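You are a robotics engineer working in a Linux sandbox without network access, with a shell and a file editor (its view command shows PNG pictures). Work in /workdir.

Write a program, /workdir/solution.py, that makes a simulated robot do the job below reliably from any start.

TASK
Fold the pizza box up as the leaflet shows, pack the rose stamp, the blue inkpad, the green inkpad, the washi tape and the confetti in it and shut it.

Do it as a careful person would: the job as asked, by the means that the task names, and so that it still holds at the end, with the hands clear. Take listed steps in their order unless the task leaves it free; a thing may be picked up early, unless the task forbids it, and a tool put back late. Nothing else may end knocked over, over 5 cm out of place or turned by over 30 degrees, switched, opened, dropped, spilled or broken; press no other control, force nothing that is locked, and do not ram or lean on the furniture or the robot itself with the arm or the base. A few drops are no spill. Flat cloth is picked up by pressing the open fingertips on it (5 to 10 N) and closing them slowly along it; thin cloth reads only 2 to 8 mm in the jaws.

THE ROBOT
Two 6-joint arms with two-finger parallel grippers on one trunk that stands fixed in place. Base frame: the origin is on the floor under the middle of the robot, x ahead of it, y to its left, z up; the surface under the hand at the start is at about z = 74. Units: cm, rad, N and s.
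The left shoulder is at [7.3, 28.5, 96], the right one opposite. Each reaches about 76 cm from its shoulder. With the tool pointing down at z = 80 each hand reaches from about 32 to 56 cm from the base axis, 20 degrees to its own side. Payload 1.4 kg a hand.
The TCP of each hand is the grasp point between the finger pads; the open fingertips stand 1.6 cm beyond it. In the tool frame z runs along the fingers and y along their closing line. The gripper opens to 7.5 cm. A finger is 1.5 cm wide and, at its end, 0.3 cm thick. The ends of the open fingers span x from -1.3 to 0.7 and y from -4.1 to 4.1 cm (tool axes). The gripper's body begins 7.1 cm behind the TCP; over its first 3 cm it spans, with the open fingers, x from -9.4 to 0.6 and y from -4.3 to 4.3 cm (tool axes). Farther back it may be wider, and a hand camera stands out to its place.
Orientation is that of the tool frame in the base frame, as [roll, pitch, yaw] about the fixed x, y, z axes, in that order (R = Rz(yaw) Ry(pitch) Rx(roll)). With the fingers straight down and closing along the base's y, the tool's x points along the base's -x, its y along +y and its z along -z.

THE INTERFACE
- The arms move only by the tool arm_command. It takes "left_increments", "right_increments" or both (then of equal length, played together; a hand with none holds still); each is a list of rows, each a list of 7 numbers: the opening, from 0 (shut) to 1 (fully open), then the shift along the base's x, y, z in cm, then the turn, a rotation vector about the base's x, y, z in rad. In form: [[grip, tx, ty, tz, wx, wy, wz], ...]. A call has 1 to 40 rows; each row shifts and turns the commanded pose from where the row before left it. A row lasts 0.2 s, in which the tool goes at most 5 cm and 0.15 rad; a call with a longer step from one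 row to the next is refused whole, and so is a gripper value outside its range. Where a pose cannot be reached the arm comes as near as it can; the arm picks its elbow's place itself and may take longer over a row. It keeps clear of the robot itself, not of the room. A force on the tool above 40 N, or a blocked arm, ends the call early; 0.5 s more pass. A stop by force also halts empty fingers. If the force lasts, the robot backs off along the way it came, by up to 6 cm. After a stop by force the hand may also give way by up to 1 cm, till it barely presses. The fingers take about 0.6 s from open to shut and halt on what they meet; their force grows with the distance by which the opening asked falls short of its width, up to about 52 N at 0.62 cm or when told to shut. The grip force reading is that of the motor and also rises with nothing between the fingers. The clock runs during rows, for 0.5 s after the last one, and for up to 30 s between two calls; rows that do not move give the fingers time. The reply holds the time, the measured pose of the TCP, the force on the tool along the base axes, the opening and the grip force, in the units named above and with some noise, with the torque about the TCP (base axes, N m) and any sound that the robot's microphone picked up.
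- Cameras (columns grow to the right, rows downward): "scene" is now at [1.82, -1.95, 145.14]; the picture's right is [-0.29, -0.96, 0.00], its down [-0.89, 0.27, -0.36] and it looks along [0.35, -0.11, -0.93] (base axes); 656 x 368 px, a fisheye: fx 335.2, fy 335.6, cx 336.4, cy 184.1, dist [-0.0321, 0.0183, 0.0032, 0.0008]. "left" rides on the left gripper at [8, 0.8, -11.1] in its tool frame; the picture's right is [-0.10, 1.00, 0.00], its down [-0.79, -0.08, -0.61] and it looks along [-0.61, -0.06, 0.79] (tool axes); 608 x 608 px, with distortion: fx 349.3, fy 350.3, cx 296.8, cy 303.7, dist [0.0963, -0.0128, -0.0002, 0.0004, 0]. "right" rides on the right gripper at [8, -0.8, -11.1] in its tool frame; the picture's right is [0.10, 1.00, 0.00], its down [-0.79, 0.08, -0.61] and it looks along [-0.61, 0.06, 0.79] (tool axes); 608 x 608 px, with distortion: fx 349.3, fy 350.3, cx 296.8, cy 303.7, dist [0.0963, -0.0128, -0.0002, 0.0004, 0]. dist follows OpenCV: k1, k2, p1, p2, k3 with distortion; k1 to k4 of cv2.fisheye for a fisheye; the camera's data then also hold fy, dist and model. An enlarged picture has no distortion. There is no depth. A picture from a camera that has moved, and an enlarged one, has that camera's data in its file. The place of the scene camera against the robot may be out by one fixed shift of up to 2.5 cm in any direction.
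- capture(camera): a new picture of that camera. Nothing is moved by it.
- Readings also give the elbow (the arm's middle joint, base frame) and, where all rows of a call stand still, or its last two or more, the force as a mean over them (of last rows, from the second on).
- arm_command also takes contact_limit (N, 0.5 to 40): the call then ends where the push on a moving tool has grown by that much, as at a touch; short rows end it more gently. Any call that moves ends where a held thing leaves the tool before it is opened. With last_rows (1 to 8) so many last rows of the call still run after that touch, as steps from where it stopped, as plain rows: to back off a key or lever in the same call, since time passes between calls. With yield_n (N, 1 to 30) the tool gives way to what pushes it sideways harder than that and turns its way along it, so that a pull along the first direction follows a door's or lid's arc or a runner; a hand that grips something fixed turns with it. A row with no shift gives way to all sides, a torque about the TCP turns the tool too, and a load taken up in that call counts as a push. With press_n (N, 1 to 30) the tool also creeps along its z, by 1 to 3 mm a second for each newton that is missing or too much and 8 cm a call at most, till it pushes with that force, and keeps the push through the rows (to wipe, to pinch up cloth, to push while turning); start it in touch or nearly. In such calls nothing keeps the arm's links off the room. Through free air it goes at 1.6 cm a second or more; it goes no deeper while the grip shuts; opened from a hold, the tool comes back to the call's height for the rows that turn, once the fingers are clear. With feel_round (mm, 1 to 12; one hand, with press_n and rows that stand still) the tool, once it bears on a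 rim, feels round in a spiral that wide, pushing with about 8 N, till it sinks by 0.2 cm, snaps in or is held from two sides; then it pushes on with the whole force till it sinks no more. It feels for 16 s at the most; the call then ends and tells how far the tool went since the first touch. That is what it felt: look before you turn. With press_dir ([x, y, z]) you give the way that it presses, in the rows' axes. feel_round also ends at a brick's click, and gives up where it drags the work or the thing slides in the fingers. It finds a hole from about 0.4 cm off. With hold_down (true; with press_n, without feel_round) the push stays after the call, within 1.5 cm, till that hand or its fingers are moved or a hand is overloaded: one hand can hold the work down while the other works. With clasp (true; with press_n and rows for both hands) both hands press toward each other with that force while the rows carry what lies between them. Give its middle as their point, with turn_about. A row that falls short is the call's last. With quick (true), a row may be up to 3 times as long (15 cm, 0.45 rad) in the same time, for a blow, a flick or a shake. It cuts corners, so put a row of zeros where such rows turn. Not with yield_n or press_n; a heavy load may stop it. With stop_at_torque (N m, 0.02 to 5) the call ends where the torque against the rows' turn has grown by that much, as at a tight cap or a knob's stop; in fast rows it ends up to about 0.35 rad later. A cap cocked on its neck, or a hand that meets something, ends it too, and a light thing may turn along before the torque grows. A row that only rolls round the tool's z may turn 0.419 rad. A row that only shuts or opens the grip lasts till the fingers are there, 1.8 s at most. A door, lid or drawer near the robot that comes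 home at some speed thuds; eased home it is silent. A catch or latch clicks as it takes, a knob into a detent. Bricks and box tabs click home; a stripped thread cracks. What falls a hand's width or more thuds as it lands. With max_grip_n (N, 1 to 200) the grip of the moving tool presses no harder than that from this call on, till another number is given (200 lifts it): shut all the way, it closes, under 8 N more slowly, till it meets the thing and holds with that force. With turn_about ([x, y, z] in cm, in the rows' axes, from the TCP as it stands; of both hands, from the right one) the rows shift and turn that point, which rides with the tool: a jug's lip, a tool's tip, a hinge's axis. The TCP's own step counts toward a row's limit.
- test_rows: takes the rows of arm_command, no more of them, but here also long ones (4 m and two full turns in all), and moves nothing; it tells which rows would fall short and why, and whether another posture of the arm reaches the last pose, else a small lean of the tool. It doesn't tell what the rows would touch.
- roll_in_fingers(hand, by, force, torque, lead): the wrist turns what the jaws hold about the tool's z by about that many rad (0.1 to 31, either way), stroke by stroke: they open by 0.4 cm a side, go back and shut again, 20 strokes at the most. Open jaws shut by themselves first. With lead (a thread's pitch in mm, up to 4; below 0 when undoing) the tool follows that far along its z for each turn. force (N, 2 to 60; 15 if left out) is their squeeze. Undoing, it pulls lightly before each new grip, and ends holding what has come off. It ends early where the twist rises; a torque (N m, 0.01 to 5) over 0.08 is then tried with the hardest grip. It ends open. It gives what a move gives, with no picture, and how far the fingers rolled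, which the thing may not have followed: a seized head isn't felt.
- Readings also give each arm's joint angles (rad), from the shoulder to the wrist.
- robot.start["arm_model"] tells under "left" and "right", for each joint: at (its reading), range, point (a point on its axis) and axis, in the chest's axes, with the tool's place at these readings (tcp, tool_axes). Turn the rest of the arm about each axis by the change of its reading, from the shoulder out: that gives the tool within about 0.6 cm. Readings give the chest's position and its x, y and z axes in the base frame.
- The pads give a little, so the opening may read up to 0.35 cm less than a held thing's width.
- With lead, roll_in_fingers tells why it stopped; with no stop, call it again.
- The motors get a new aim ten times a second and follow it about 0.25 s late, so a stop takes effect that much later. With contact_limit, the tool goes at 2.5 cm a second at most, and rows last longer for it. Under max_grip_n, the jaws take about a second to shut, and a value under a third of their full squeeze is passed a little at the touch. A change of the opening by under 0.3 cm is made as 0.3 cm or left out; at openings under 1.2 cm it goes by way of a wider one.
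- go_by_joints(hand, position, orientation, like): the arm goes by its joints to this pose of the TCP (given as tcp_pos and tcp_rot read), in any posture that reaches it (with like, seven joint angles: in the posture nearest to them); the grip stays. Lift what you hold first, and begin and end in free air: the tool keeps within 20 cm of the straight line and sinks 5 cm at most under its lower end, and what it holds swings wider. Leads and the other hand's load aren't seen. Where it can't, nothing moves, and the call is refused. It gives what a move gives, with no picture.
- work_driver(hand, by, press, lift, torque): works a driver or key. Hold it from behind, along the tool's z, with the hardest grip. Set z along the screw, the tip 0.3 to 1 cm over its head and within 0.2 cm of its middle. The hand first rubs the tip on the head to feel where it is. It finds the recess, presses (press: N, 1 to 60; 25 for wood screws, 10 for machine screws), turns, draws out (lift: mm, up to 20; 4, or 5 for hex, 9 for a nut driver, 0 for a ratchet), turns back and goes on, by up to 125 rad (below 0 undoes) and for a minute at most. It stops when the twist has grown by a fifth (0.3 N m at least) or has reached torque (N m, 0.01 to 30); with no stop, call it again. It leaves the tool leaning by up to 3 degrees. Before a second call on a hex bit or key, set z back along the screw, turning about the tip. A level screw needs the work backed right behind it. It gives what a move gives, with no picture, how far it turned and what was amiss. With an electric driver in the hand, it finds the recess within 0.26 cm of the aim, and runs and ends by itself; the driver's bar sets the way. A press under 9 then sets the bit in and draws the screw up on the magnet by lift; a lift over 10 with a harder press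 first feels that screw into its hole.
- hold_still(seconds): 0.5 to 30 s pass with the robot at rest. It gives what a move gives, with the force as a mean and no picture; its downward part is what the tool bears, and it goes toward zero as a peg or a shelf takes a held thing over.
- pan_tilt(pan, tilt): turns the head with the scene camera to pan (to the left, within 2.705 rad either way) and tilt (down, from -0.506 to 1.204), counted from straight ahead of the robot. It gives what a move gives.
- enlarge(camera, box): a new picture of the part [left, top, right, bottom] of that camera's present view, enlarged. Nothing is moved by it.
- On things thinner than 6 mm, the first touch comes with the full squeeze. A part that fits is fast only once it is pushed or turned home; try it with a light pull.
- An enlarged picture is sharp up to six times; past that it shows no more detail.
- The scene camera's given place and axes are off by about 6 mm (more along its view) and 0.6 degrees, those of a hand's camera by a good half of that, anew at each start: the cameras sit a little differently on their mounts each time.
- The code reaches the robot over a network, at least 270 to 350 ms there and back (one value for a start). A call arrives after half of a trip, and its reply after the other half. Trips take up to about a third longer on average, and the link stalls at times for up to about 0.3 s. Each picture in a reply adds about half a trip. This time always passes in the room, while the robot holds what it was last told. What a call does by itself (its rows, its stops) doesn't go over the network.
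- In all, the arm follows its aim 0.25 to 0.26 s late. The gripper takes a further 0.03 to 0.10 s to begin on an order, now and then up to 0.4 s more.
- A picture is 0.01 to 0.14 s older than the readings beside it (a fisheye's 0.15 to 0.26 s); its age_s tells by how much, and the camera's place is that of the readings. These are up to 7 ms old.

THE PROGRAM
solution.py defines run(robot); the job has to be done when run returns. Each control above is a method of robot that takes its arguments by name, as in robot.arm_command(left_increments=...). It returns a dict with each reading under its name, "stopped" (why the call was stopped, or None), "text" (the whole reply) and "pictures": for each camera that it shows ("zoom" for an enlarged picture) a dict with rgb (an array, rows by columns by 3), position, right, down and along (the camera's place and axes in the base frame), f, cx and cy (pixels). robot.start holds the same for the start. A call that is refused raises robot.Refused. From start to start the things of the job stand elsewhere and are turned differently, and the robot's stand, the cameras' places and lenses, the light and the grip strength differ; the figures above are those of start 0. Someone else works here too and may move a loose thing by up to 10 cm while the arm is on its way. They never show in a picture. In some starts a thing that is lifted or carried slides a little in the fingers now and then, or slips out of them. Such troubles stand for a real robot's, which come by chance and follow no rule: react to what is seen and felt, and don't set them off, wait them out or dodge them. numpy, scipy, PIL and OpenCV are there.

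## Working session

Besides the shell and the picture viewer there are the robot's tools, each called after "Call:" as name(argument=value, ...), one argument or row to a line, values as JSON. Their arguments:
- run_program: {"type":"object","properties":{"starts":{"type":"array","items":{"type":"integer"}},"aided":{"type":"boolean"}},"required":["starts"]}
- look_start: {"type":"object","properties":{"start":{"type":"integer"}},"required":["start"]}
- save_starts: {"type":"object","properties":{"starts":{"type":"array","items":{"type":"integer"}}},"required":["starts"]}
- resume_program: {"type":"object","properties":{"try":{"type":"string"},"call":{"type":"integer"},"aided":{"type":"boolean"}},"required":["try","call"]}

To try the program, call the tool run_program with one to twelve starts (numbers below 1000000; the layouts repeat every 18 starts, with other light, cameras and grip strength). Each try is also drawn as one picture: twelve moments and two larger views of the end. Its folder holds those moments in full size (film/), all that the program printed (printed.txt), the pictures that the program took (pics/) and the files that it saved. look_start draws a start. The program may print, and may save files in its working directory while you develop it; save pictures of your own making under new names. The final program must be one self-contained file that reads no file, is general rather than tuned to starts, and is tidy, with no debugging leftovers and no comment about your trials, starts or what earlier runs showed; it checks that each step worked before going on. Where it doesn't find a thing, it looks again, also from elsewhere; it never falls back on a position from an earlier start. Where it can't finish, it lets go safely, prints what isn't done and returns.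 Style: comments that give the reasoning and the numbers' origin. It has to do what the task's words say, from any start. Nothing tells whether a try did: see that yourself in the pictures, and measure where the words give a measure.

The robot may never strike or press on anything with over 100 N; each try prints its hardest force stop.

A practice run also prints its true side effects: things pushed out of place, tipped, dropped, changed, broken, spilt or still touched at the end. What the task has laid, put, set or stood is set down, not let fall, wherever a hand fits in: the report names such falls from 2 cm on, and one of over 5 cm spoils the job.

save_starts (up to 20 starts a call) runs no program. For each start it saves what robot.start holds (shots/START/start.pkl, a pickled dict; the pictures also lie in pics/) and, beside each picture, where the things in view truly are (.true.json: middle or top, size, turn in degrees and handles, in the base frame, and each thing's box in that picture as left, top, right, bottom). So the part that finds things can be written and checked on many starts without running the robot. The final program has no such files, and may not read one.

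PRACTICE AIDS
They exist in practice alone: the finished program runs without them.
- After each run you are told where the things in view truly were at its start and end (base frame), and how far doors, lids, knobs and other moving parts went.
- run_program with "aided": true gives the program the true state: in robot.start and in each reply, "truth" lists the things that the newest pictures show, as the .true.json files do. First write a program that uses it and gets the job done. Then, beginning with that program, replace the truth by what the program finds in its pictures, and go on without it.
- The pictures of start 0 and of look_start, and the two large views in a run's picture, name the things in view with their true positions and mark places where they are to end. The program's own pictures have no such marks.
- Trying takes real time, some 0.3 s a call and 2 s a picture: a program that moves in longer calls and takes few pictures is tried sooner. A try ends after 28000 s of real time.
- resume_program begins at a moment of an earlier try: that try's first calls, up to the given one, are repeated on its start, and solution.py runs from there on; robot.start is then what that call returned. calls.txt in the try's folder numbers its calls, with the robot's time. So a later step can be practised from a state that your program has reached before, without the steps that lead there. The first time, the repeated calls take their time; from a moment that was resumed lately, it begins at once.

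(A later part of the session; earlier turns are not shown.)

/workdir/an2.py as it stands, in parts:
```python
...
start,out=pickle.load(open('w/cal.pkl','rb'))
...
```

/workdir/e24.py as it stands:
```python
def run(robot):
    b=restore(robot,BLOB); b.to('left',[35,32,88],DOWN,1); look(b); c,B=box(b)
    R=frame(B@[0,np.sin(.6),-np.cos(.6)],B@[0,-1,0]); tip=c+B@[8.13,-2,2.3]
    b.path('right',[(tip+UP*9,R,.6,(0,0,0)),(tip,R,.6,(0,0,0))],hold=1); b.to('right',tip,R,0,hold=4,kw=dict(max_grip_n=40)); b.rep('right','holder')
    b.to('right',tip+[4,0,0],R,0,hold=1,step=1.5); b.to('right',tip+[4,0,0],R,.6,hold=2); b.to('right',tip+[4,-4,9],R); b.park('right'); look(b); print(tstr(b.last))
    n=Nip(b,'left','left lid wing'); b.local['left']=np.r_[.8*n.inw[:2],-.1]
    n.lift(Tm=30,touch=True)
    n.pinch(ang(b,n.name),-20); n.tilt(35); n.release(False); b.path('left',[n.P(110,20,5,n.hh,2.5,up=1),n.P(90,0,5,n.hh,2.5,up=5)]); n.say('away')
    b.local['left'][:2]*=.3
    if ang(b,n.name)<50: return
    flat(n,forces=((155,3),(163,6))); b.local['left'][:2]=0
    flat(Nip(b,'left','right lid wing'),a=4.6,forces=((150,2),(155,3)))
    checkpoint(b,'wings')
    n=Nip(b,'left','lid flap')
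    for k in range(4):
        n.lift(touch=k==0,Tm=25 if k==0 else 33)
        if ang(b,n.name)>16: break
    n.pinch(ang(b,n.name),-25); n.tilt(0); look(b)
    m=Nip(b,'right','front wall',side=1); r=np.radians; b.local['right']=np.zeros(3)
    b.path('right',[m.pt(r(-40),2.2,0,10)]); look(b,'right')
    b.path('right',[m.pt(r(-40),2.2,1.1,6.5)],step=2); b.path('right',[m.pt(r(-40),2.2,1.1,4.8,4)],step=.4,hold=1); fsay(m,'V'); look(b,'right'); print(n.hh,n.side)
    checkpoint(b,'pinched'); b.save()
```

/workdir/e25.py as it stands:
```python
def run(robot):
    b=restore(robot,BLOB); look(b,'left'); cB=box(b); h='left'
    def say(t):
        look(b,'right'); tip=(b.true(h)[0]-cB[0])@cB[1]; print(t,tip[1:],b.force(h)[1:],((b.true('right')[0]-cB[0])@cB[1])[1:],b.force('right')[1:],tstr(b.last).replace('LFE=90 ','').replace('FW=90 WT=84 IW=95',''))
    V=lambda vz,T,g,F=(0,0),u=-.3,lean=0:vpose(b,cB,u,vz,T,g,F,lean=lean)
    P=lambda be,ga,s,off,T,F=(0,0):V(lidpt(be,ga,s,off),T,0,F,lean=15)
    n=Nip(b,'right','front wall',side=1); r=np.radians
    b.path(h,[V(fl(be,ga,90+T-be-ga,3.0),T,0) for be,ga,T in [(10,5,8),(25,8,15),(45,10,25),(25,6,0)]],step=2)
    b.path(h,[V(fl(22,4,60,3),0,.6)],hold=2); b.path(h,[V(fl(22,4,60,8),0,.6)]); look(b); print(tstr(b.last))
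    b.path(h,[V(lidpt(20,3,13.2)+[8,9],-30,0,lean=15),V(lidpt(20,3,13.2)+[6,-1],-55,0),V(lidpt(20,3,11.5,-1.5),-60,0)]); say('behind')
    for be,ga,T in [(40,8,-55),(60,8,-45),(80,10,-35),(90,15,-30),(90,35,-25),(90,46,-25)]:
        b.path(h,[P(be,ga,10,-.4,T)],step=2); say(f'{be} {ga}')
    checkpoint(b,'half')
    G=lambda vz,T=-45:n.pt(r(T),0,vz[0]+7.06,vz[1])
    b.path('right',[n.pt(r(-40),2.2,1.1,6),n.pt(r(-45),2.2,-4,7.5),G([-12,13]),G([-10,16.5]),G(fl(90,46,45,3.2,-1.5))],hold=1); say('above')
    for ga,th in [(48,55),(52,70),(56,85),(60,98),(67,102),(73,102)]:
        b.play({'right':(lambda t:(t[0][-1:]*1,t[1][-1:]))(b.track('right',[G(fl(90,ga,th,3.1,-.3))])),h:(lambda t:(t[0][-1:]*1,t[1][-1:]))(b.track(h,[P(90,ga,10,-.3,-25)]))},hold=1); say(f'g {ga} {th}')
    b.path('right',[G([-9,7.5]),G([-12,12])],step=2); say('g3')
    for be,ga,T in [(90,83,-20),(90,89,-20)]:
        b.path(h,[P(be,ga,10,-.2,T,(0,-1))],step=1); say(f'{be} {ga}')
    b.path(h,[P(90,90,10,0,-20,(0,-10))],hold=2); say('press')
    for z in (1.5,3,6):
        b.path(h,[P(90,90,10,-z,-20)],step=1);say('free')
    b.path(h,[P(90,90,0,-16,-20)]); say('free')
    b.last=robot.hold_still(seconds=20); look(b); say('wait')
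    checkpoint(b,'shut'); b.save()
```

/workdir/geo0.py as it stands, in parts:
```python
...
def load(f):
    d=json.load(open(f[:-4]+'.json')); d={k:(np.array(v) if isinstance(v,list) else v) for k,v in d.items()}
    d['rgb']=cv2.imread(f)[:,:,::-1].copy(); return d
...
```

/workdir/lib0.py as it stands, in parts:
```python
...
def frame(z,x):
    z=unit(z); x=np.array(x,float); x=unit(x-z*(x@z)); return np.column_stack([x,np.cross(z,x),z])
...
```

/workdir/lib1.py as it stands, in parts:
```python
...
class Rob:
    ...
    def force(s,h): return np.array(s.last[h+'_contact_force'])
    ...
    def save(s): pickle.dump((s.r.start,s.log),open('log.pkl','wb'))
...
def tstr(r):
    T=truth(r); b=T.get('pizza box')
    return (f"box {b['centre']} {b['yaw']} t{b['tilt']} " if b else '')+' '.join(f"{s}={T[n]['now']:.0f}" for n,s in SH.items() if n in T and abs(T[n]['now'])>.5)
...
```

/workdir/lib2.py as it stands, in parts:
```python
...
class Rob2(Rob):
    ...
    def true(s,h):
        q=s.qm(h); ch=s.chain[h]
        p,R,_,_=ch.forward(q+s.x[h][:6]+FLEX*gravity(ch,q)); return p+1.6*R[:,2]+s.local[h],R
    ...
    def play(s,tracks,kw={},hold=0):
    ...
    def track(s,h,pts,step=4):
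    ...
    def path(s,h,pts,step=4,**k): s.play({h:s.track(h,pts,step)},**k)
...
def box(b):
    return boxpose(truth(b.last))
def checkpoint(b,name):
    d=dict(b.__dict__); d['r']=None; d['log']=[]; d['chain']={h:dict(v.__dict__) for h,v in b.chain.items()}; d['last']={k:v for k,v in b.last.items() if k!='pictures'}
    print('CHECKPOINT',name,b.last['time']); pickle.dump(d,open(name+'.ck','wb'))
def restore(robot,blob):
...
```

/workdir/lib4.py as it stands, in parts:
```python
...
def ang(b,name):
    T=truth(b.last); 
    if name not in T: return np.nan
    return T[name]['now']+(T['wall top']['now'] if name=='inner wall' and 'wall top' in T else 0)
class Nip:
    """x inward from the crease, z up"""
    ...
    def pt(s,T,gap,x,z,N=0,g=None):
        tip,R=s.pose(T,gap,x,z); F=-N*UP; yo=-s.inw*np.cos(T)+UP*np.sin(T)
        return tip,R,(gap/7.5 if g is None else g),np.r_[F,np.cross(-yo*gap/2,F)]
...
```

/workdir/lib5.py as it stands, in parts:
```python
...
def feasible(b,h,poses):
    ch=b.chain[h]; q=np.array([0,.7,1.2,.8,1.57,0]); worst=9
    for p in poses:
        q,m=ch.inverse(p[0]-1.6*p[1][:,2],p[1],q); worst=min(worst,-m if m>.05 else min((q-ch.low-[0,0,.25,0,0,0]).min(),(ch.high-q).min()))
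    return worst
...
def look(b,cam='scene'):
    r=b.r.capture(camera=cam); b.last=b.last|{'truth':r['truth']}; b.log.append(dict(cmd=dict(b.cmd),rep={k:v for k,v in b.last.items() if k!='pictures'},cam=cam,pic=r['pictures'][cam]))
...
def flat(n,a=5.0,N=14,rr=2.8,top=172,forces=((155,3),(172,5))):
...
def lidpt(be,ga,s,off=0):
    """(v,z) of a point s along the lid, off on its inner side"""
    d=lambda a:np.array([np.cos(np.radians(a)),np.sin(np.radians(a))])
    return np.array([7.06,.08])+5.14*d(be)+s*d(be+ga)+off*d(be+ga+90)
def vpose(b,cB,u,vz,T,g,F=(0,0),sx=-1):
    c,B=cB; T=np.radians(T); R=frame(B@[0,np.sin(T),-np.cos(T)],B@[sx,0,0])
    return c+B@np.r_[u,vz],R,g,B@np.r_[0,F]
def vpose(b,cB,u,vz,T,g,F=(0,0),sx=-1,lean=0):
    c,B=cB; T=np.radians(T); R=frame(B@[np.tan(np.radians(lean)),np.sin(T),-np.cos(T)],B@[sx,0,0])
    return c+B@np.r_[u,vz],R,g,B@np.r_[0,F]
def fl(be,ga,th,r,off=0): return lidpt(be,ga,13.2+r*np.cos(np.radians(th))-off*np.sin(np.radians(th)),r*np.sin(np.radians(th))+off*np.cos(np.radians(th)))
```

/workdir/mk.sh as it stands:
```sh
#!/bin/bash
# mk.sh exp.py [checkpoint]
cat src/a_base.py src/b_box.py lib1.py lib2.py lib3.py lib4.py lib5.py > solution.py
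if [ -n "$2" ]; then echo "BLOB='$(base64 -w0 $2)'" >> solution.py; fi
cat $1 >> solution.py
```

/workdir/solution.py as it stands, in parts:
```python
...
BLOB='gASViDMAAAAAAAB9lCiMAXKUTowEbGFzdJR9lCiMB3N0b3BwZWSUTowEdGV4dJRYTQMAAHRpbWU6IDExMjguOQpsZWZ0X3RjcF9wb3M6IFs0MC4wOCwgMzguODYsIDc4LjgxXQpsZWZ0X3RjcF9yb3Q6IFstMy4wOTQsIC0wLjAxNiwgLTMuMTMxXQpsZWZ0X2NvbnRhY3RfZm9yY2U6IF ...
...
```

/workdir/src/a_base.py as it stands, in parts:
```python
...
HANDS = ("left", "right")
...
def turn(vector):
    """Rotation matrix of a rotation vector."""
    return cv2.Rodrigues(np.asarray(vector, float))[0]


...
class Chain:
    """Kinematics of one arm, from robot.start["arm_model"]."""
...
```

Call:
resume_program(
  try="044_start16",
  call=486,
  aided=true,
)

```text
start 16: the program ran to its end; ended at 1209 s after 52 calls; force stops 0; side effects: none; picture: runs/046_start16/film.png
truly, at the start (base frame, cm): pizza box middle [42.8, 14.5, 74.1], turned 0.0 degrees; rose stamp middle [49.5, -10.6, 75.4], turned -85.0 degrees; blue inkpad middle [56.7, -10.4, 75.3], turned -94.0 degrees; green inkpad middle [56.7, -17.6, 75.3], turned -86.0 degrees; washi tape middle [49.5, -17.7, 75.3], turned -90.0 degrees; confetti middle [42.3, -14.0, 75.4], turned -90.0 degrees; pizza box left front ear middle [32.2, 4.8, 74.1], turned to -0.0 degrees (shut 90.0, open 0.0); pizza box left side middle [32.1, 14.5, 74.1], turned to -0.0 degrees (shut 90.0, open 0.0); pizza box front wall middle [42.8, 4.8, 74.1], turned to -0.0 degrees (shut 90.0, open 0.0); pizza box wall top middle [42.8, 2.0, 74.1], turned to -0.0 degrees (shut 90.0, open 0.0); pizza box inner wall middle [42.8, -0.8, 74.1], turned to -0.0 degrees (shut 90.0, open 0.0); pizza box left back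 ear middle [32.2, 24.1, 74.1], turned to 0.0 degrees (shut 90.0, open 0.0); pizza box back wall middle [42.8, 24.1, 74.1], turned to -0.0 degrees (shut 90.0, open 0.0); pizza box right front ear middle [53.5, 4.8, 74.1], turned to -0.0 degrees (shut 90.0, open 0.0); pizza box right side middle [53.6, 14.5, 74.1], turned to -0.0 degrees (shut 90.0, open 0.0); pizza box left lid wing middle [33.2, 33.7, 74.1], turned to 0.0 degrees (shut 90.0, open 0.0)
truly, at the end (base frame, cm): pizza box middle [40.8, 1.1, 74.1], turned 1.0 degrees; rose stamp middle [49.5, -10.7, 75.4], turned -85.0 degrees; pizza box inside top [40.7, 1.3, 74.2], turned 1.0 degrees; blue inkpad middle [56.7, -10.4, 75.3], turned -93.0 degrees; green inkpad middle [56.7, -17.6, 75.3], turned -86.0 degrees; washi tape middle [49.5, -17.7, 75.3], turned -90.0 degrees; pizza box lid flap middle [40.6, 16.4, 91.8], turned to 50.2 degrees (shut 90.0, open 0.0); pizza box wall top middle [40.8, -5.7, 79.3], turned to 84.2 degrees (shut 90.0, open 0.0); pizza box inner wall middle [40.8, -5.4, 76.8], turned to 94.9 degrees (shut 90.0, open 0.0); pizza box front wall middle [40.8, -6.0, 76.7], turned to 89.5 degrees (shut 90.0, open 0.0); pizza box left side middle [32.6, 1.0, 76.7], turned to 89.0 degrees (shut 90.0, open 0.0); pizza box left back ear middle [35.3, 7.9, 76.7], turned to 89.1 degrees (shut 90.0, open 0.0); pizza box right side middle [48.9, 1.2, 76.7], turned to 88.9 degrees (shut 90.0, open 0.0); pizza box left lid wing middle [32.7, 12.9, 84.9], turned to 84.3 degrees (shut 90.0, open 0.0); pizza box lid middle [40.6, 14.6, 83.8], turned to 19.3 degrees (shut 90.0, open 0.0); pizza box right back ear middle [46.0, 8.0, 76.7], turned to 88.5 degrees (shut 90.0, open 0.0)
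truly, parts that move: pizza box left front ear turns from 90 (shut) to 0 (open) degrees: -0 at the start, -0 to 89.6 on the way, 89.6 at the end; pizza box left side turns from 90 (shut) to 0 (open) degrees: -0 at the start, -0 to 89.1 on the way, 89 at the end; pizza box front wall turns from 90 (shut) to 0 (open) degrees: -0 at the start, -0 to 90.5 on the way, 89.5 at the end; pizza box wall top turns from 90 (shut) to 0 (open) degrees: -0 at the start, -0 to 84.2 on the way, 84.2 at the end; pizza box inner wall turns from 90 (shut) to 0 (open) degrees: -0 at the start, -0 to 95.3 on the way, 94.9 at the end; pizza box left back ear turns from 90 (shut) to 0 (open) degrees: 0 at the start, 0 to 90.1 on the way, 89.1 at the end; pizza box back wall turns from 90 (shut) to 0 (open) degrees: -0 at the start, -0 to 90.5 on the way, 64.7 at the end; pizza box right front ear turns from 90 (shut) to 0 (open) degrees: -0 at the start, -0 to -0 on the way, -0 at the end
RS=90  BW=90 LID=11 FL=50 LW=84 RW=82
90 35 [ 2.16 13.66] [ 3.9 -0.3] [-6.98  4.47] [-1.9  4.6] box [39.8, 13.6, 74.3] -1.0 t2 LS=89 RS=90  BW=90 LID=30 FL=50 LW=84 RW=82
90 46 [ 0.89 12.77] [4.7 4.6] [-6.98  4.47] [-1.8  6.1] box [39.8, 13.6, 74.3] -1.0 t2 LS=89 RS=90  BW=90 LID=39 FL=50 LW=84 RW=81
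CHECKPOINT half 1153.6
above [ 0.79 12.8 ] [1.2 2.3] [-5.82 15.93] [-1.8 -0.7] box [39.8, 11.9, 74.1] -2.0 t0 LS=89 LBE=90 RBE=90  BW=90 LID=32 FL=50 LW=84 RW=81
g 48 55 [ 0.13 12.46] [0.2 0.9] [-5.86 13.99] [0.2 0.6] box [40.0, 10.9, 74.1] -1.0 t0 LBE=90 RBE=90  BW=90 LID=32 FL=50 LW=84 RW=81
g 52 70 [-0.46 12.  ] [0.9 2.2] [-6.09 12.26] [0.3 0.4] box [40.0, 10.8, 74.1] -1.0 t0 LBE=90 RBE=90  BW=90 LID=36 FL=50 LW=84 RW=81
g 56 85 [-0.97 11.64] [0.8 2.1] [-5.98 10.72] [-0.6  0.6] box [40.0, 10.4, 74.1] -1.0 t0 LBE=90 RBE=90  BW=90 LID=38 FL=50 LW=84 RW=81
g 60 98 [-1.34 11.47] [1.  3.4] [-5.88  9.42] [-1.8  1.4] box [40.2, 10.0, 74.1] -1.0 t0 LS=89 LBE=90  BW=90 LID=38 FL=50 LW=84 RW=81
g 67 102 [-2.   10.89] [2.3 7.3] [-6.04  7.68] [-0.2  1.1] box [40.4, 8.9, 74.1] -1.0 t0 LS=89  BW=90 LID=39 FL=55 LW=84 RW=80
g 73 102 [-2.48 10.82] [3.7 9.4] [-6.17  6.42] [-1.1  1.4] box [40.8, 8.4, 74.1] -2.0 t0 LS=89  BW=90 LID=39 FL=71 LW=84 RW=79
g3 [-2.5  10.82] [4.  8.8] [-11.92  11.7 ] [ 2.  -1.9] box [40.8, 8.4, 74.1] -2.0 t0 LBE=90  BW=90 LID=39 FL=52 LW=84 RW=79
90 83 [-2.85  6.72] [ 1.3 -0.1] [-11.89  11.65] [-0.1 -0.3] box [40.6, 1.2, 74.1] 2.0 t0 LBE=89 RBE=89  BW=69 LID=23 FL=50 LW=84 RW=78
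90 89 [-2.75  5.68] [-0.4 -0.1] [-11.89  11.66] [ 1.7 -0.7] box [40.6, 1.2, 74.1] 2.0 t0 LBE=89 RBE=89  BW=68 LID=24 FL=50 LW=84 RW=78
press [-0.74  2.51] [0.6 0.8] [-11.9   11.66] [0.7 0.3] box [40.6, 1.2, 74.1] 2.0 t0 LS=89 LBE=89 RBE=89  BW=64 LID=24 FL=50 LW=84
free [-2.71  6.31] [-0.1 -1.9] [-11.91  11.66] [ 0.8 -1. ] box [40.8, 1.2, 74.6] 0.0 t4 LS=89 LBE=89 RBE=89 WT=84 IW=95 BW=65 LID=23 FL=50 LW=84 RW=78
free [-2.86  7.76] [ 0. -4.] [-11.9   11.66] [0.9 0.2] box [40.8, 1.2, 74.6] 0.0 t4 LS=89 LBE=89 RBE=89 WT=84 IW=95 BW=65 LID=23 FL=50 LW=84 RW=78
free [-2.67 10.86] [-2.2 -1.3] [-11.91  11.67] [ 0.1 -0.9] box [40.8, 1.1, 74.3] 0.0 t2 LS=89 LBE=89  BW=65 LID=23 FL=50 LW=84 RW=78
free [ 7.05 20.93] [-1.5 -2.7] [-11.92  11.67] [ 1.3 -0.2] box [40.8, 1.1, 74.1] 1.0 t0 LS=89 RS=89 LBE=89 RBE=88  LID=19 FL=50 LW=84
wait [ 7.04 21.01] [ 0.1 -0.5] [-11.94  11.69] [ 1.1 -0.3] box [40.8, 1.1, 74.1] 1.0 t0 LS=89 RS=89 LBE=89 RBE=88  LID=19 FL=50 LW=84
CHECKPOINT shut 1207.7
```

```bash
cd /workdir; head -14 runs/046_start16/printed.txt | cut -c1-160
```

```text
front wall [(np.float64(76.54280969629099), 1)]
box [39.8, 13.6, 74.1] -1.0 t0 LS=89 RS=90 LBE=88 FW=90 WT=84 IW=95 LID=-2 FL=51 LW=84 RW=82
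unreachable left [39.92 43.44 80.56] 16.2 [-0.63  1.48  0.28  1.54  0.86 -0.91]
clipped left [ 0.    0.    0.02 -0.04  0.    0.  ]
unreachable left [39.8  36.46 79.52] 1.95 [-0.52  1.21  1.05  1.54  0.73 -0.88]
clipped left [ 0.    0.    0.   -0.05  0.    0.  ]
behind [24.31  2.86] [ 3.9 -2.8] [-6.97  4.48] [-1.3  4.5] box [39.7, 13.5, 74.1] -1.0 t0 LS=89 RS=90  BW=12 FL=51 LW=84 RW=82
40 8 [18.3  10.17] [ 4.3 -3.2] [-6.97  4.47] [-0.6  5. ] box [39.7, 13.5, 74.2] -1.0 t0 LS=89 RS=90  BW=36 LID=10 FL=50 LW=84 RW=82
60 8 [13.97 13.34] [ 2.1 -2.1] [-6.98  4.47] [-1.3  6. ] box [39.7, 13.6, 74.3] -1.0 t1 LS=89 RS=90  BW=54 LID=11 FL=50 LW=84 RW=82
80 10 [ 8.56 14.92] [ 1.  -2.1] [-6.98  4.47] [-2.   6.3] box [39.7, 13.6, 74.3] -1.0 t1 LS=89 RS=90  BW=77 LID=10 FL=50 LW=84 RW=82
90 15 [ 5.13 14.76] [2.5 0.7] [-6.98  4.47] [-1.4  5.7] box [39.8, 13.6, 74.3] -1.0 t1 LS=89 RS=90  BW=90 LID=11 FL=50 LW=84 RW=82
90 35 [ 2.16 13.66] [ 3.9 -0.3] [-6.98  4.47] [-1.9  4.6] box [39.8, 13.6, 74.3] -1.0 t2 LS=89 RS=90  BW=90 LID=30 FL=50 LW=84 RW=82
90 46 [ 0.89 12.77] [4.7 4.6] [-6.98  4.47] [-1.8  6.1] box [39.8, 13.6, 74.3] -1.0 t2 LS=89 RS=90  BW=90 LID=39 FL=50 LW=84 RW=81
CHECKPOINT half 1153.6
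```

```bash
cd /workdir; grep -n " 106[78]\." runs/044_start16/calls.txt; python3 - <<'E'
a=open('e24.py').read(); b=open('e25.py').read()
head="def run(robot):\n    b=restore(robot,BLOB); look(b,'left')\n    flat(Nip(b,'left','right lid wing'),a=4.6,forces=((155,3),(165,6)))\n"
mid=a[a.index("    n=Nip(b,'left','lid flap')"):].replace("; b.save()","")
tail=b[b.index("    b=restore"):].replace("b=restore(robot,BLOB); ","").replace("V(lidpt(20,3,13.2)+[8,9],-30,0,lean=15),V(lidpt(20,3,13.2)+[6,-1],-55,0),V(lidpt(20,3,11.5,-1.5),-60,0)","V(lidpt(20,3,13.2)+[5,9],-20,0,lean=25),V(lidpt(20,3,13.2)+[4,-1],-45,0,lean=25),V(lidpt(20,3,11.5,-1.5),-55,0,lean=25)")
open('e26.py','w').write(head+mid+tail)
E
./mk.sh e26.py runs/044_start16/wings.ck
```

```text
456:456 1067.6 s arm_command
```

Call:
resume_program(
  try="044_start16",
  call=456,
  aided=true,
)

```text
start 16: the program ran to its end; ended at 1226 s after 93 calls; force stops 0; side effects: none; picture: runs/047_start16/film.png
truly, at the start (base frame, cm): pizza box middle [42.8, 14.5, 74.1], turned 0.0 degrees; rose stamp middle [49.5, -10.6, 75.4], turned -85.0 degrees; blue inkpad middle [56.7, -10.4, 75.3], turned -94.0 degrees; green inkpad middle [56.7, -17.6, 75.3], turned -86.0 degrees; washi tape middle [49.5, -17.7, 75.3], turned -90.0 degrees; confetti middle [42.3, -14.0, 75.4], turned -90.0 degrees; pizza box left front ear middle [32.2, 4.8, 74.1], turned to -0.0 degrees (shut 90.0, open 0.0); pizza box left side middle [32.1, 14.5, 74.1], turned to -0.0 degrees (shut 90.0, open 0.0); pizza box front wall middle [42.8, 4.8, 74.1], turned to -0.0 degrees (shut 90.0, open 0.0); pizza box wall top middle [42.8, 2.0, 74.1], turned to -0.0 degrees (shut 90.0, open 0.0); pizza box inner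 wall middle [42.8, -0.8, 74.1], turned to -0.0 degrees (shut 90.0, open 0.0); pizza box left back ear middle [32.2, 24.1, 74.1], turned to 0.0 degrees (shut 90.0, open 0.0); pizza box back wall middle [42.8, 24.1, 74.1], turned to -0.0 degrees (shut 90.0, open 0.0); pizza box right front ear middle [53.5, 4.8, 74.1], turned to -0.0 degrees (shut 90.0, open 0.0); pizza box right side middle [53.6, 14.5, 74.1], turned to -0.0 degrees (shut 90.0, open 0.0); pizza box left lid wing middle [33.2, 33.7, 74.1], turned to 0.0 degrees (shut 90.0, open 0.0)
truly, at the end (base frame, cm): pizza box middle [40.4, 13.0, 74.1], turned -3.0 degrees; rose stamp middle [49.5, -10.6, 75.4], turned -85.0 degrees; pizza box inside top [40.4, 13.1, 74.2], turned -3.0 degrees; blue inkpad middle [56.7, -10.4, 75.3], turned -94.0 degrees; green inkpad middle [56.7, -17.6, 75.3], turned -86.0 degrees; washi tape middle [49.5, -17.7, 75.3], turned -90.0 degrees; pizza box wall top middle [40.1, 6.2, 79.3], turned to 83.7 degrees (shut 90.0, open 0.0); pizza box front wall middle [40.1, 5.9, 76.7], turned to 89.5 degrees (shut 90.0, open 0.0); pizza box inner wall middle [40.1, 6.5, 76.8], turned to 95.5 degrees (shut 90.0, open 0.0); pizza box left side middle [32.2, 13.3, 76.7], turned to 89.0 degrees (shut 90.0, open 0.0); pizza box right side middle [48.5, 12.6, 76.7], turned to 89.6 degrees (shut 90.0, open 0.0); pizza box left back ear middle [35.3, 20.1, 76.7], turned to 87.8 degrees (shut 90.0, open 0.0); pizza box right back ear middle [46.0, 19.6, 76.7], turned to 87.2 degrees (shut 90.0, open 0.0); gift goods tray middle [49.5, -14.0, 74.6], turned -90.0 degrees; pizza box back wall middle [40.8, 22.6, 74.5], turned to 9.4 degrees (shut 90.0, open 0.0); pizza box left lid wing middle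 [33.3, 31.9, 78.1], turned to 84.4 degrees (shut 90.0, open 0.0)
truly, parts that move: pizza box left front ear turns from 90 (shut) to 0 (open) degrees: -0 at the start, -0 to 90.8 on the way, 89.6 at the end; pizza box left side turns from 90 (shut) to 0 (open) degrees: -0 at the start, -0 to 89 on the way, 89 at the end; pizza box front wall turns from 90 (shut) to 0 (open) degrees: -0 at the start, -0 to 90.5 on the way, 89.5 at the end; pizza box wall top turns from 90 (shut) to 0 (open) degrees: -0 at the start, -0 to 83.7 on the way, 83.7 at the end; pizza box inner wall turns from 90 (shut) to 0 (open) degrees: -0 at the start, -0 to 97.2 on the way, 95.5 at the end; pizza box left back ear turns from 90 (shut) to 0 (open) degrees: 0 at the start, 0 to 88.3 on the way, 87.8 at the end; pizza box back wall turns from 90 (shut) to 0 (open) degrees: -0 at the start, -0.2 to 9.5 on the way, 9.4 at the end; pizza box right front ear turns from 90 (shut) to 0 (open) degrees: -0 at the start, -0 to 90.1 on the way, 90.1 at the end
 12.69] [0.5 1.8] [-7.05  4.43] [-0.9  5.7] box [40.4, 12.9, 74.1] -2.0 t0 LS=89 RS=90 LBE=88 RBE=87 FW=90 WT=84 IW=96 BW=9 LID=1
CHECKPOINT half 1171.0
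above [ 0.06 12.7 ] [-0.1  0.1] [-5.77 16.06] [-0.5  0. ] box [40.4, 13.0, 74.1] -3.0 t0 LS=89 RS=90 LBE=88 RBE=87 FW=90 WT=84 IW=96 BW=9 LID=1 LW=84
g 48 55 [-0.28 12.37] [1.3 0.7] [-5.89 14.03] [-0.1  0.1] box [40.4, 13.0, 74.1] -3.0 t0 LS=89 RS=90 LBE=88 RBE=87 FW=90 WT=84 IW=96 BW=9 LID=1 LW=84
g 52 70 [-0.69 11.64] [0.2 0.5] [-6.09 12.21] [0.6 0.5] box [40.4, 13.0, 74.1] -3.0 t0 LS=89 RS=90 LBE=88 RBE=87 FW=90 WT=84 IW=96 BW=9 LID=1 LW=84
g 56 85 [-1.01 11.3 ] [0.7 0.9] [-6.09 10.64] [1.2 1.1] box [40.4, 13.0, 74.1] -3.0 t0 LS=89 RS=90 LBE=88 RBE=87 FW=90 WT=84 IW=96 BW=9 LID=1
g 60 98 [-1.42 10.71] [0.4 0.7] [-5.81  9.34] [-0.7  0. ] box [40.4, 13.0, 74.1] -3.0 t0 LS=89 RS=90 LBE=88 RBE=87 FW=90 WT=84 IW=96 BW=9 LID=1
g 67 102 [-1.98  9.58] [ 0.8 -0.5] [-5.9   7.58] [0.4 1. ] box [40.4, 13.0, 74.1] -3.0 t0 LS=89 RS=90 LBE=88 RBE=87 FW=90 WT=84 IW=96 BW=9 LID=1
g 73 102 [-2.43  8.6 ] [0.5 0.5] [-6.03  6.29] [-0.6  0.9] box [40.4, 13.0, 74.1] -3.0 t0 LS=89 RS=90 LBE=88 RBE=87 FW=90 WT=84 IW=96 BW=9 LID=1
g3 [-2.43  8.6 ] [ 0.5 -0.1] [-11.92  11.76] [ 2.1 -2.4] box [40.4, 13.0, 74.1] -3.0 t0 LS=89 RS=90 LBE=88 RBE=87 FW=90 WT=84 IW=96 BW=9 LID=1
90 83 [-2.56  6.38] [2.4 1. ] [-11.92  11.71] [ 0.7 -1.3] box [40.4, 13.0, 74.1] -3.0 t0 LS=89 RS=90 LBE=88 RBE=87 FW=90 WT=84 IW=96 BW=9 LID=1
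90 89 [-2.74  5.41] [1.9 0.6] [-11.93  11.71] [0.8 0. ] box [40.4, 13.0, 74.1] -3.0 t0 LS=89 RS=90 LBE=88 RBE=87 FW=90 WT=84 IW=96 BW=9 LID=1
press [-0.83  2.54] [0.7 0.7] [-11.93  11.71] [-0.1 -0.3] box [40.4, 13.0, 74.1] -3.0 t0 LS=89 RS=90 LBE=88 RBE=87 FW=90 WT=84 IW=96 BW=9 LID=1 LW=84
free [-2.76  6.36] [ 1.7 -1. ] [-11.93  11.72] [ 0.6 -1.1] box [40.4, 13.0, 74.1] -3.0 t0 LS=89 RS=90 LBE=88 RBE=87 FW=90 WT=84 IW=96 BW=9 LID=1
free [-2.8   7.83] [0.3 0.3] [-11.94  11.72] [0.8 0. ] box [40.4, 13.0, 74.1] -3.0 t0 LS=89 RS=90 LBE=88 RBE=87 FW=90 WT=84 IW=96 BW=9 LID=1
free [-2.84 10.76] [ 0.1 -0.7] [-11.94  11.72] [ 0.8 -1.5] box [40.4, 13.0, 74.1] -3.0 t0 LS=89 RS=90 LBE=88 RBE=87 FW=90 WT=84 IW=96 BW=9 LID=1
free [ 7.19 20.81] [-0.6 -1.1] [-11.95  11.72] [ 0.9 -1.1] box [40.4, 13.0, 74.1] -3.0 t0 LS=89 RS=90 LBE=88 RBE=87 FW=90 WT=84 IW=96 BW=9 LW=84
wait [ 7.18 20.86] [-0.6 -0.5] [-12.    11.76] [ 0.5 -1.1] box [40.4, 13.0, 74.1] -3.0 t0 LS=89 RS=90 LBE=88 RBE=87 FW=90 WT=84 IW=96 BW=9 LW=84
CHECKPOINT shut 1224.7
```

```bash
cd /workdir; sed -n '4,6p;20,30p' runs/047_start16/printed.txt | cut -c1-190; grep CHECK runs/047_start16/printed.txt; grep -n " 114[4-8]\." runs/047_start16/calls.txt
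```

```text
  3: T 26 gap 2.34 x 4.81 z -0.04 Fz 7 G 0 box [39.9, 13.0, 74.1] -1.0 t0 LS=89 RS=90 LBE=88 RBE=88 FL=1 LW=84 RW=157
  6: T 16 gap 1.98 x 4.78 z -0.04 Fz 11 G 0 box [39.9, 13.0, 74.1] -1.0 t0 LS=89 RS=90 LBE=88 RBE=88 FL=1 LW=84 RW=168
  back: T 8 gap 7.35 x 4.54 z 0.10 Fz 14 G 0 box [39.9, 13.0, 74.1] -1.0 t0 LS=89 RS=90 LBE=88 RBE=88 FL=1 LW=84 RW=94
NOTE ['heard: click, click']
V: T -39 gap 2.34 in 0.89 5.22 out -0.92 3.74 F -1 6 G 1 [39.9, 12.7, 74.1] -2.0 t0 LFE=91 RFE=90 FW=90 WT=84 IW=96 FL=89 LW=84 RW=93
1.5008029150710196 -1
CHECKPOINT pinched 1147.6
front wall [(np.float64(78.15747106040307), 1)]
box [40.3, 13.0, 74.1] -2.0 t0 LS=89 RS=90 LBE=88 FW=90 WT=84 IW=96 FL=51 LW=84 RW=93
behind [23.91  5.07] [3.7 1.7] [-7.06  4.44] [-2.2  5.5] box [40.4, 12.9, 74.1] -2.0 t0 LS=89 RS=90 FW=90 WT=84 IW=96 BW=2 FL=111 LW=84 RW=93
40 8 [18.06 10.33] [ 3.4 -3. ] [-7.06  4.44] [-1.1  5.7] box [40.4, 12.9, 74.1] -2.0 t0 LS=89 RS=90 FW=90 WT=84 IW=96 BW=10 LID=1 FL=63 LW=84 RW=93
60 8 [13.91 13.52] [ 2.2 -1.3] [-7.05  4.44] [-1.6  4.8] box [40.4, 12.9, 74.1] -2.0 t0 LS=89 RS=90 LBE=88 FW=90 WT=84 IW=96 LID=1 FL=63 LW=84 RW=93
80 10 [ 8.33 15.03] [ 2.4 -0.4] [-7.06  4.44] [-0.8  5. ] box [40.4, 12.9, 74.1] -2.0 t0 LS=89 RS=90 LBE=88 RBE=87 FW=90 WT=84 IW=96 BW=10 LID=1 LW=84
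90 15 [ 4.85 14.9 ] [0.2 1.3] [-7.05  4.44] [-2.3  5.4] box [40.4, 12.9, 74.1] -2.0 t0 LS=89 RS=90 LBE=88 RBE=87 FW=90 WT=84 IW=96 BW=10 LID=1 LW=84
CHECKPOINT pinched 1147.6
CHECKPOINT half 1171.0
CHECKPOINT shut 1224.7
495:495 1144.2 s arm_command
496:496 1147.6 s arm_command
497:497 1148.0 s capture
498:498 1148.6 s capture
```

```bash
cd /workdir; cat > an8.py <<'E'
import sys,pickle
src=''.join(open(f).read() for f in ['src/a_base.py','src/b_box.py','lib1.py','lib2.py','lib3.py','lib4.py','lib5.py'])
exec(src)
st=pickle.load(open('shots/16/start.pkl','rb'))
class B_: pass
b=B_(); b.chain={h:Chain(st,h) for h in HANDS}
for cx,cy in [(40,13),(36,15),(40,20)]:
  cB=(np.array([cx,cy,74.]),np.eye(3))
  for lean in (0,15,25,35):
    def pose(be,ga,T):
        p=vpose(b,cB,-.3,fl(be,ga,90+T-be-ga,3),T,0); R=turn(p[1][:,1]*0+np.array([0,np.cos(np.radians(T)),np.sin(np.radians(T))])*np.radians(-lean))@p[1]
        return p[0],R
    print(cx,cy,lean,[round(feasible(b,'left',[pose(*a)]),2) for a in [(0,0,-25),(0,0,0),(25,8,15),(45,10,25),(65,10,35),(80,10,40),(92,10,45),(92,10,60)]], pose(0,0,0)[1][:,2])
E
python3 an8.py
```

```text
40 13 0 [np.float64(0.56), np.float64(0.8), np.float64(0.53), np.float64(0.27), -1.13, -12.92, -19.38, -27.79] [ 0.  0. -1.]
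40 13 15 [np.float64(0.93), np.float64(0.97), np.float64(0.89), np.float64(0.63), np.float64(0.32), np.float64(0.08), -4.5, -17.89] [ 0.26  0.   -0.97]
40 13 25 [np.float64(0.96), np.float64(0.77), np.float64(0.86), np.float64(0.87), np.float64(0.57), np.float64(0.34), np.float64(0.12), -5.89] [ 0.42  0.   -0.91]
40 13 35 [np.float64(0.79), np.float64(0.57), np.float64(0.65), np.float64(0.82), np.float64(0.76), np.float64(0.62), np.float64(0.41), np.float64(0.12)] [ 0.57  0.   -0.82]
36 15 0 [np.float64(0.59), np.float64(0.88), np.float64(0.61), np.float64(0.36), np.float64(0.08), -4.34, -13.84, -30.62] [ 0.  0. -1.]
36 15 15 [np.float64(0.92), np.float64(0.82), np.float64(0.89), np.float64(0.67), np.float64(0.38), np.float64(0.16), -0.88, -11.04] [ 0.26  0.   -0.97]
36 15 25 [np.float64(0.91), np.float64(0.63), np.float64(0.7), np.float64(0.86), np.float64(0.6), np.float64(0.37), np.float64(0.18), -3.08] [ 0.42  0.   -0.91]
36 15 35 [np.float64(0.72), np.float64(0.46), np.float64(0.51), np.float64(0.66), np.float64(0.76), np.float64(0.61), np.float64(0.41), np.float64(0.13)] [ 0.57  0.   -0.82]
40 20 0 [np.float64(0.37), np.float64(0.75), np.float64(0.58), np.float64(0.38), np.float64(0.14), -1.81, -8.71, -19.98] [ 0.  0. -1.]
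40 20 15 [np.float64(0.74), np.float64(1.09), np.float64(0.93), np.float64(0.74), np.float64(0.51), np.float64(0.31), np.float64(0.13), -3.57] [ 0.26  0.   -0.97]
40 20 25 [np.float64(0.94), np.float64(0.89), np.float64(0.88), np.float64(0.95), np.float64(0.77), np.float64(0.58), np.float64(0.4), np.float64(0.17)] [ 0.42  0.   -0.91]
40 20 35 [np.float64(0.84), np.float64(0.71), np.float64(0.68), np.float64(0.75), np.float64(0.86), np.float64(0.7), np.float64(0.6), np.float64(0.39)] [ 0.57  0.   -0.82]
```

```bash
cd /workdir; cat >> lib5.py <<'E'
def vpose(b,cB,u,vz,T,g,F=(0,0),sx=-1,lean=0):
    c,B=cB; T=np.radians(T); l=np.radians(lean); R=frame(B@[np.sin(l),np.cos(l)*np.sin(T),-np.cos(l)*np.cos(T)],B@[sx*np.cos(l),sx*-np.sin(l)*np.sin(T),sx*np.sin(l)*np.cos(T)])
    return c+B@np.r_[u,vz],R,g,B@np.r_[0,F]
E
cat > e27.py <<'E'
def run(robot):
    b=restore(robot,BLOB); look(b,'left'); cB=box(b); h='left'
    def say(t):
        look(b,'right'); tip=(b.true(h)[0]-cB[0])@cB[1]; print(t,tip[1:],b.force(h)[1:],((b.true('right')[0]-cB[0])@cB[1])[1:],b.force('right')[1:],tstr(b.last).replace('LFE=90 ','').replace('FW=90 WT=84 IW=96','')[4:])
    V=lambda vz,T,g,F=(0,0),u=-.3,lean=30:vpose(b,cB,u,vz,T,g,F,lean=lean)
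    P=lambda be,ga,s,off,T,F=(0,0):V(lidpt(be,ga,s,off),T,0,F,lean=20)
    n=Nip(b,'right','front wall',side=1); r=np.radians
    b.path(h,[V(fl(0,0,75,2.6),-15,0,lean=0)]); b.path(h,[V(fl(0,0,75,2.6),-15,.2,lean=0),V(fl(0,0,75,2.6),-15,.2),V(fl(0,0,75,2.6),-15,0)],hold=3); say('regrip')
    b.path(h,[V(fl(be,ga,90+T-be-ga,2.8),T,0) for be,ga,T in [(10,5,0),(25,8,12),(45,10,25),(65,10,35),(80,10,42),(90,10,48)]],step=2); say('up')
    b.path(h,[V(fl(be,10,90+T-be-10,2.8),T,0) for be,T in ((70,35),(48,18))],step=2); b.path(h,[V(fl(48,10,50,3),18,.6)],hold=2); b.path(h,[V(fl(48,10,50,7),18,.6)]); look(b); print(tstr(b.last))
    b.path(h,[V(lidpt(45,9,13.2)+[4,7],-10,0),V(lidpt(45,9,13.2)+[5,0],-35,0),P(45,9,10,-2,-50)]); say('behind')
    checkpoint(b,'behind')
    for be,ga,T in [(60,8,-45),(80,10,-35),(90,15,-30),(90,35,-25),(90,46,-25)]:
        b.path(h,[P(be,ga,10,-.4,T)],step=2); say(f'{be} {ga}')
    checkpoint(b,'half')
    if ang(b,'lid')<40: return
    G=lambda vz,T=-45:n.pt(r(T),0,vz[0]+7.06,vz[1])
    b.path('right',[n.pt(r(-40),2.2,1.1,6),n.pt(r(-45),2.2,-4,7.5),G([-12,13]),G([-10,16.5]),G(fl(90,46,45,3.2,-1.5))],hold=1); say('above')
    for ga,th in [(48,55),(52,70),(56,85),(60,98),(67,102),(73,102)]:
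        b.play({'right':(lambda t:(t[0][-1:]*1,t[1][-1:]))(b.track('right',[G(fl(90,ga,th,3.1,-.3))])),h:(lambda t:(t[0][-1:]*1,t[1][-1:]))(b.track(h,[P(90,ga,10,-.3,-25)]))},hold=1); say(f'g {ga} {th}')
    if ang(b,'lid')<60: return
    b.path('right',[G([-9,7.5]),G([-12,12])],step=2); say('g3')
    for be,ga,T in [(90,83,-20),(90,89,-20)]:
        b.path(h,[P(be,ga,10,-.2,T,(0,-1))],step=1); say(f'{be} {ga}')
    b.path(h,[P(90,90,10,0,-20,(0,-10))],hold=2); say('press')
    for z in (1.5,3,6):
        b.path(h,[P(90,90,10,-z,-20)],step=1);say('free')
    b.path(h,[P(90,90,0,-16,-20)]); say('free')
    b.last=robot.hold_still(seconds=20); look(b); say('wait')
    checkpoint(b,'shut'); b.save()
E
./mk.sh e27.py runs/047_start16/pinched.ck
```

```text
(no output)
```

Call:
resume_program(
  try="047_start16",
  call=497,
  aided=true,
)

```text
start 16: the program ran to its end; ended at 1234 s after 55 calls; force stops 0; side effects: none; picture: runs/048_start16/film.png
truly, at the start (base frame, cm): pizza box middle [42.8, 14.5, 74.1], turned 0.0 degrees; rose stamp middle [49.5, -10.6, 75.4], turned -85.0 degrees; blue inkpad middle [56.7, -10.4, 75.3], turned -94.0 degrees; green inkpad middle [56.7, -17.6, 75.3], turned -86.0 degrees; washi tape middle [49.5, -17.7, 75.3], turned -90.0 degrees; confetti middle [42.3, -14.0, 75.4], turned -90.0 degrees; pizza box left front ear middle [32.2, 4.8, 74.1], turned to -0.0 degrees (shut 90.0, open 0.0); pizza box left side middle [32.1, 14.5, 74.1], turned to -0.0 degrees (shut 90.0, open 0.0); pizza box front wall middle [42.8, 4.8, 74.1], turned to -0.0 degrees (shut 90.0, open 0.0); pizza box wall top middle [42.8, 2.0, 74.1], turned to -0.0 degrees (shut 90.0, open 0.0); pizza box inner wall middle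 [42.8, -0.8, 74.1], turned to -0.0 degrees (shut 90.0, open 0.0); pizza box left back ear middle [32.2, 24.1, 74.1], turned to 0.0 degrees (shut 90.0, open 0.0); pizza box back wall middle [42.8, 24.1, 74.1], turned to -0.0 degrees (shut 90.0, open 0.0); pizza box right front ear middle [53.5, 4.8, 74.1], turned to -0.0 degrees (shut 90.0, open 0.0); pizza box right side middle [53.6, 14.5, 74.1], turned to -0.0 degrees (shut 90.0, open 0.0); pizza box left lid wing middle [33.2, 33.7, 74.1], turned to 0.0 degrees (shut 90.0, open 0.0)
truly, at the end (base frame, cm): pizza box middle [40.8, 13.5, 74.1], turned -4.0 degrees; rose stamp middle [49.5, -10.6, 75.4], turned -85.0 degrees; pizza box inside top [40.8, 13.6, 74.2], turned -4.0 degrees; blue inkpad middle [56.7, -10.4, 75.3], turned -94.0 degrees; green inkpad middle [56.7, -17.6, 75.3], turned -86.0 degrees; washi tape middle [49.5, -17.7, 75.3], turned -90.0 degrees; pizza box lid flap middle [41.2, 19.8, 92.8], turned to 23.2 degrees (shut 90.0, open 0.0); pizza box wall top middle [40.3, 6.7, 79.3], turned to 84.0 degrees (shut 90.0, open 0.0); pizza box front wall middle [40.3, 6.4, 76.7], turned to 89.5 degrees (shut 90.0, open 0.0); pizza box inner wall middle [40.3, 7.0, 76.8], turned to 95.2 degrees (shut 90.0, open 0.0); pizza box lid middle [41.4, 22.5, 84.6], turned to 52.1 degrees (shut 90.0, open 0.0); pizza box left lid wing middle [33.4, 21.0, 84.5], turned to 84.6 degrees (shut 90.0, open 0.0); pizza box right lid wing middle [48.8, 20.0, 84.5], turned to 93.0 degrees (shut 90.0, open 0.0); pizza box left side middle [32.6, 14.0, 76.7], turned to 89.1 degrees (shut 90.0, open 0.0); pizza box right side middle [48.9, 12.9, 76.7], turned to 89.6 degrees (shut 90.0, open 0.0); pizza box left back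 ear middle [35.9, 20.7, 76.7], turned to 88.5 degrees (shut 90.0, open 0.0)
truly, parts that move: pizza box left front ear turns from 90 (shut) to 0 (open) degrees: -0 at the start, -0 to 90.4 on the way, 89.6 at the end; pizza box left side turns from 90 (shut) to 0 (open) degrees: -0 at the start, -0 to 89.1 on the way, 89.1 at the end; pizza box front wall turns from 90 (shut) to 0 (open) degrees: -0 at the start, -0 to 90.5 on the way, 89.5 at the end; pizza box wall top turns from 90 (shut) to 0 (open) degrees: -0 at the start, -0 to 84 on the way, 84 at the end; pizza box inner wall turns from 90 (shut) to 0 (open) degrees: -0 at the start, -0 to 95.6 on the way, 95.2 at the end; pizza box left back ear turns from 90 (shut) to 0 (open) degrees: 0 at the start, 0 to 90.2 on the way, 88.5 at the end; pizza box back wall turns from 90 (shut) to 0 (open) degrees: -0 at the start, -0.1 to 90.3 on the way, 85.1 at the end; pizza box right front ear turns from 90 (shut) to 0 (open) degrees: -0 at the start, -0 to -0 on the way, -0 at the end
.  1.2] [-7.4   4.45] [-3.   5.8] [40.7, 12.3, 74.1] -5.0 t0 LS=89 RS=90 FW=90 WT=84 IW=95 BW=81 LID=54 FL=51 LW=86 RW=93
CHECKPOINT half 1178.5
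above [ 0.24 12.73] [0.9 0.8] [-5.88 15.8 ] [-1.7  0.4] [40.7, 12.4, 74.1] -5.0 t0 LS=89 LBE=89 RBE=89 FW=90 WT=84 IW=95 BW=81 LID=53 FL=51 LW=86 RW=93
g 48 55 [-0.11 12.42] [0.5 1.3] [-5.83 13.91] [-1.3  0. ] [40.7, 12.3, 74.1] -5.0 t0 LS=89 LBE=89 FW=90 WT=84 IW=95 BW=82 LID=54 FL=52 LW=86 RW=93
g 52 70 [-0.54 11.87] [0.5 0.5] [-6.06 12.33] [-0.4  2.7] [40.7, 12.4, 74.1] -5.0 t0 LS=89 LBE=89 FW=90 WT=84 IW=95 BW=82 LID=58 FL=60 LW=87 RW=93
g 56 85 [-0.95 11.31] [1.3 0.3] [-6.   10.74] [-0.2  0.2] [40.8, 12.9, 74.1] -5.0 t0 LS=89 FW=90 WT=84 IW=95 BW=84 LID=62 FL=66 LW=87 RW=93
g 60 98 [-1.31 10.68] [0.4 0.7] [-5.83  9.37] [0.6 1. ] [41.0, 13.5, 74.1] -5.0 t0 LS=89 FW=90 WT=84 IW=95 BW=85 LID=66 FL=67 LW=87 RW=93
g 67 102 [-1.86  9.55] [1.3 1. ] [-5.96  7.67] [-0.9  0.7] [41.0, 13.8, 74.1] -5.0 t0 LS=89 FW=90 WT=84 IW=95 BW=86 LID=72 FL=67 LW=87 RW=93
g 73 102 [-2.26  8.59] [1.2 0.2] [-6.04  6.25] [-0.3  1. ] [41.0, 14.0, 74.1] -5.0 t0 LS=89 RS=90 LBE=89 FW=90 WT=84 BW=87 LID=77 FL=66 LW=88 RW=93
g3 [-2.27  8.58] [0.6 1. ] [-11.95  11.61] [ 2.  -0.9] [41.0, 14.0, 74.1] -5.0 t0 LS=89 RS=90 LBE=89 FW=90 WT=84 BW=87 LID=76 FL=52 LW=88 RW=93
90 83 [-2.79  6.67] [0.9 1.1] [-11.95  11.56] [ 0.2 -1.1] [41.0, 14.0, 74.1] -5.0 t0 LS=89 RS=90 LBE=90 FW=90 WT=84 BW=90 LID=84 FL=52 LW=88 RW=93
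90 89 [-2.93  6.06] [0.6 3.1] [-11.95  11.56] [0.1 0.1] [41.0, 14.0, 74.1] -5.0 t0 LS=89 RS=90 LBE=90 FW=90 WT=84 BW=90 LID=86 FL=38 LW=88 RW=93
press [-2.75  5.46] [ 0.4 12.7] [-11.95  11.56] [ 0.7 -1. ] [41.0, 14.0, 74.1] -5.0 t0 LS=89 RS=90 LBE=90 FW=90 WT=84 BW=90 LID=89 FL=6 LW=88 RW=93
free [-3.04  6.52] [ 0.6 -2.3] [-11.96  11.57] [1.1 0.1] [40.9, 14.0, 74.1] -5.0 t0 LS=89 RS=90 LBE=90 FW=90 WT=84 BW=89 LID=86 FL=23 LW=88 RW=93
free [-2.99  7.89] [1.3 0.7] [-11.96  11.57] [ 0.7 -0.9] [40.9, 13.9, 74.1] -5.0 t0 LS=89 RS=90 LBE=89 FW=90 WT=84 BW=87 LID=81 FL=23 LW=88 RW=93
free [-2.92 10.85] [ 0.8 -1.6] [-11.97  11.57] [ 0.9 -0.1] [40.8, 13.5, 74.1] -4.0 t0 LS=89 RS=90 FW=90 WT=84 IW=95 BW=85 LID=69 FL=23 LW=87 RW=93
free [ 6.92 21.22] [-0.2  1.2] [-11.97  11.58] [-0.1 -0.8] [40.8, 13.5, 74.1] -4.0 t0 LS=89 RS=90 LBE=88 FW=90 WT=84 IW=95 LID=52 FL=23 LW=85 RW=93
wait [ 7.08 21.22] [-1.3 -0.4] [-12.    11.61] [ 1.1 -1.2] [40.8, 13.5, 74.1] -4.0 t0 LS=89 RS=90 LBE=88 FW=90 WT=84 IW=95 LID=52 FL=23 LW=85 RW=93
CHECKPOINT shut 1233.0
```

```bash
cd /workdir; head -14 runs/048_start16/printed.txt | cut -c1-160
```

```text
front wall [(np.float64(78.15746348951322), 1)]
regrip [25.97  2.49] [-0.1  0. ] [-7.14  4.43] [-0.1  4.8] [39.9, 13.0, 74.2] -1.0 t1 LS=89  LID=2 FL=72 LW=84 RW=93
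up [ 3.07 20.36] [ 5.7 -0.7] [-7.18  4.44] [-1.1  6.5] [40.0, 13.3, 74.7] -1.0 t5 LS=89  LID=9 FL=35 LW=84 RW=93
box [40.3, 13.2, 74.3] -1.0 t2 LS=89 RS=90 LFE=90 FW=90 WT=84 IW=96 FL=48 LW=84 RW=93
behind [20.44 11.94] [4.9 8.3] [-7.3   4.42] [-3.6  7.4] [40.6, 12.5, 74.1] -4.0 t0 LS=89 RS=90 LBE=89 FW=90 WT=84 IW=95 FL=51 LW=84 RW=93
CHECKPOINT behind 1169.1
60 8 [13.92 15.54] [3.9 4.4] [-7.42  4.45] [-2.   6.7] [40.7, 12.3, 74.1] -5.0 t0 LS=89 RS=90 LBE=89 FW=90 WT=84 IW=95 LID=43 FL=51 LW=84 RW=93
80 10 [ 8.34 15.46] [1.1 0. ] [-7.41  4.45] [-2.9  5.9] [40.7, 12.3, 74.1] -5.0 t0 LS=89 RS=90 FW=90 WT=84 IW=95 BW=54 LID=44 FL=51 LW=84 RW=93
90 15 [ 4.87 14.86] [1. 0.] [-7.41  4.46] [-2.4  6.3] [40.7, 12.3, 74.1] -5.0 t0 LS=89 RS=90 FW=90 WT=84 IW=95 BW=67 LID=44 FL=51 LW=84 RW=93
90 35 [ 1.75 13.76] [1.5 0. ] [-7.41  4.46] [-2.4  5.9] [40.7, 12.3, 74.1] -5.0 t0 LS=89 RS=90 FW=90 WT=84 IW=95 BW=77 LID=49 FL=51 LW=84 RW=93
90 46 [ 0.22 12.73] [0.  1.2] [-7.4   4.45] [-3.   5.8] [40.7, 12.3, 74.1] -5.0 t0 LS=89 RS=90 FW=90 WT=84 IW=95 BW=81 LID=54 FL=51 LW=86 RW=93
CHECKPOINT half 1178.5
above [ 0.24 12.73] [0.9 0.8] [-5.88 15.8 ] [-1.7  0.4] [40.7, 12.4, 74.1] -5.0 t0 LS=89 LBE=89 RBE=89 FW=90 WT=84 IW=95 BW=81 LID=53 FL=51 LW=86 RW=93
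g 48 55 [-0.11 12.42] [0.5 1.3] [-5.83 13.91] [-1.3  0. ] [40.7, 12.3, 74.1] -5.0 t0 LS=89 LBE=89 FW=90 WT=84 IW=95 BW=82 LID=54 FL=52 LW=86 RW=93
```

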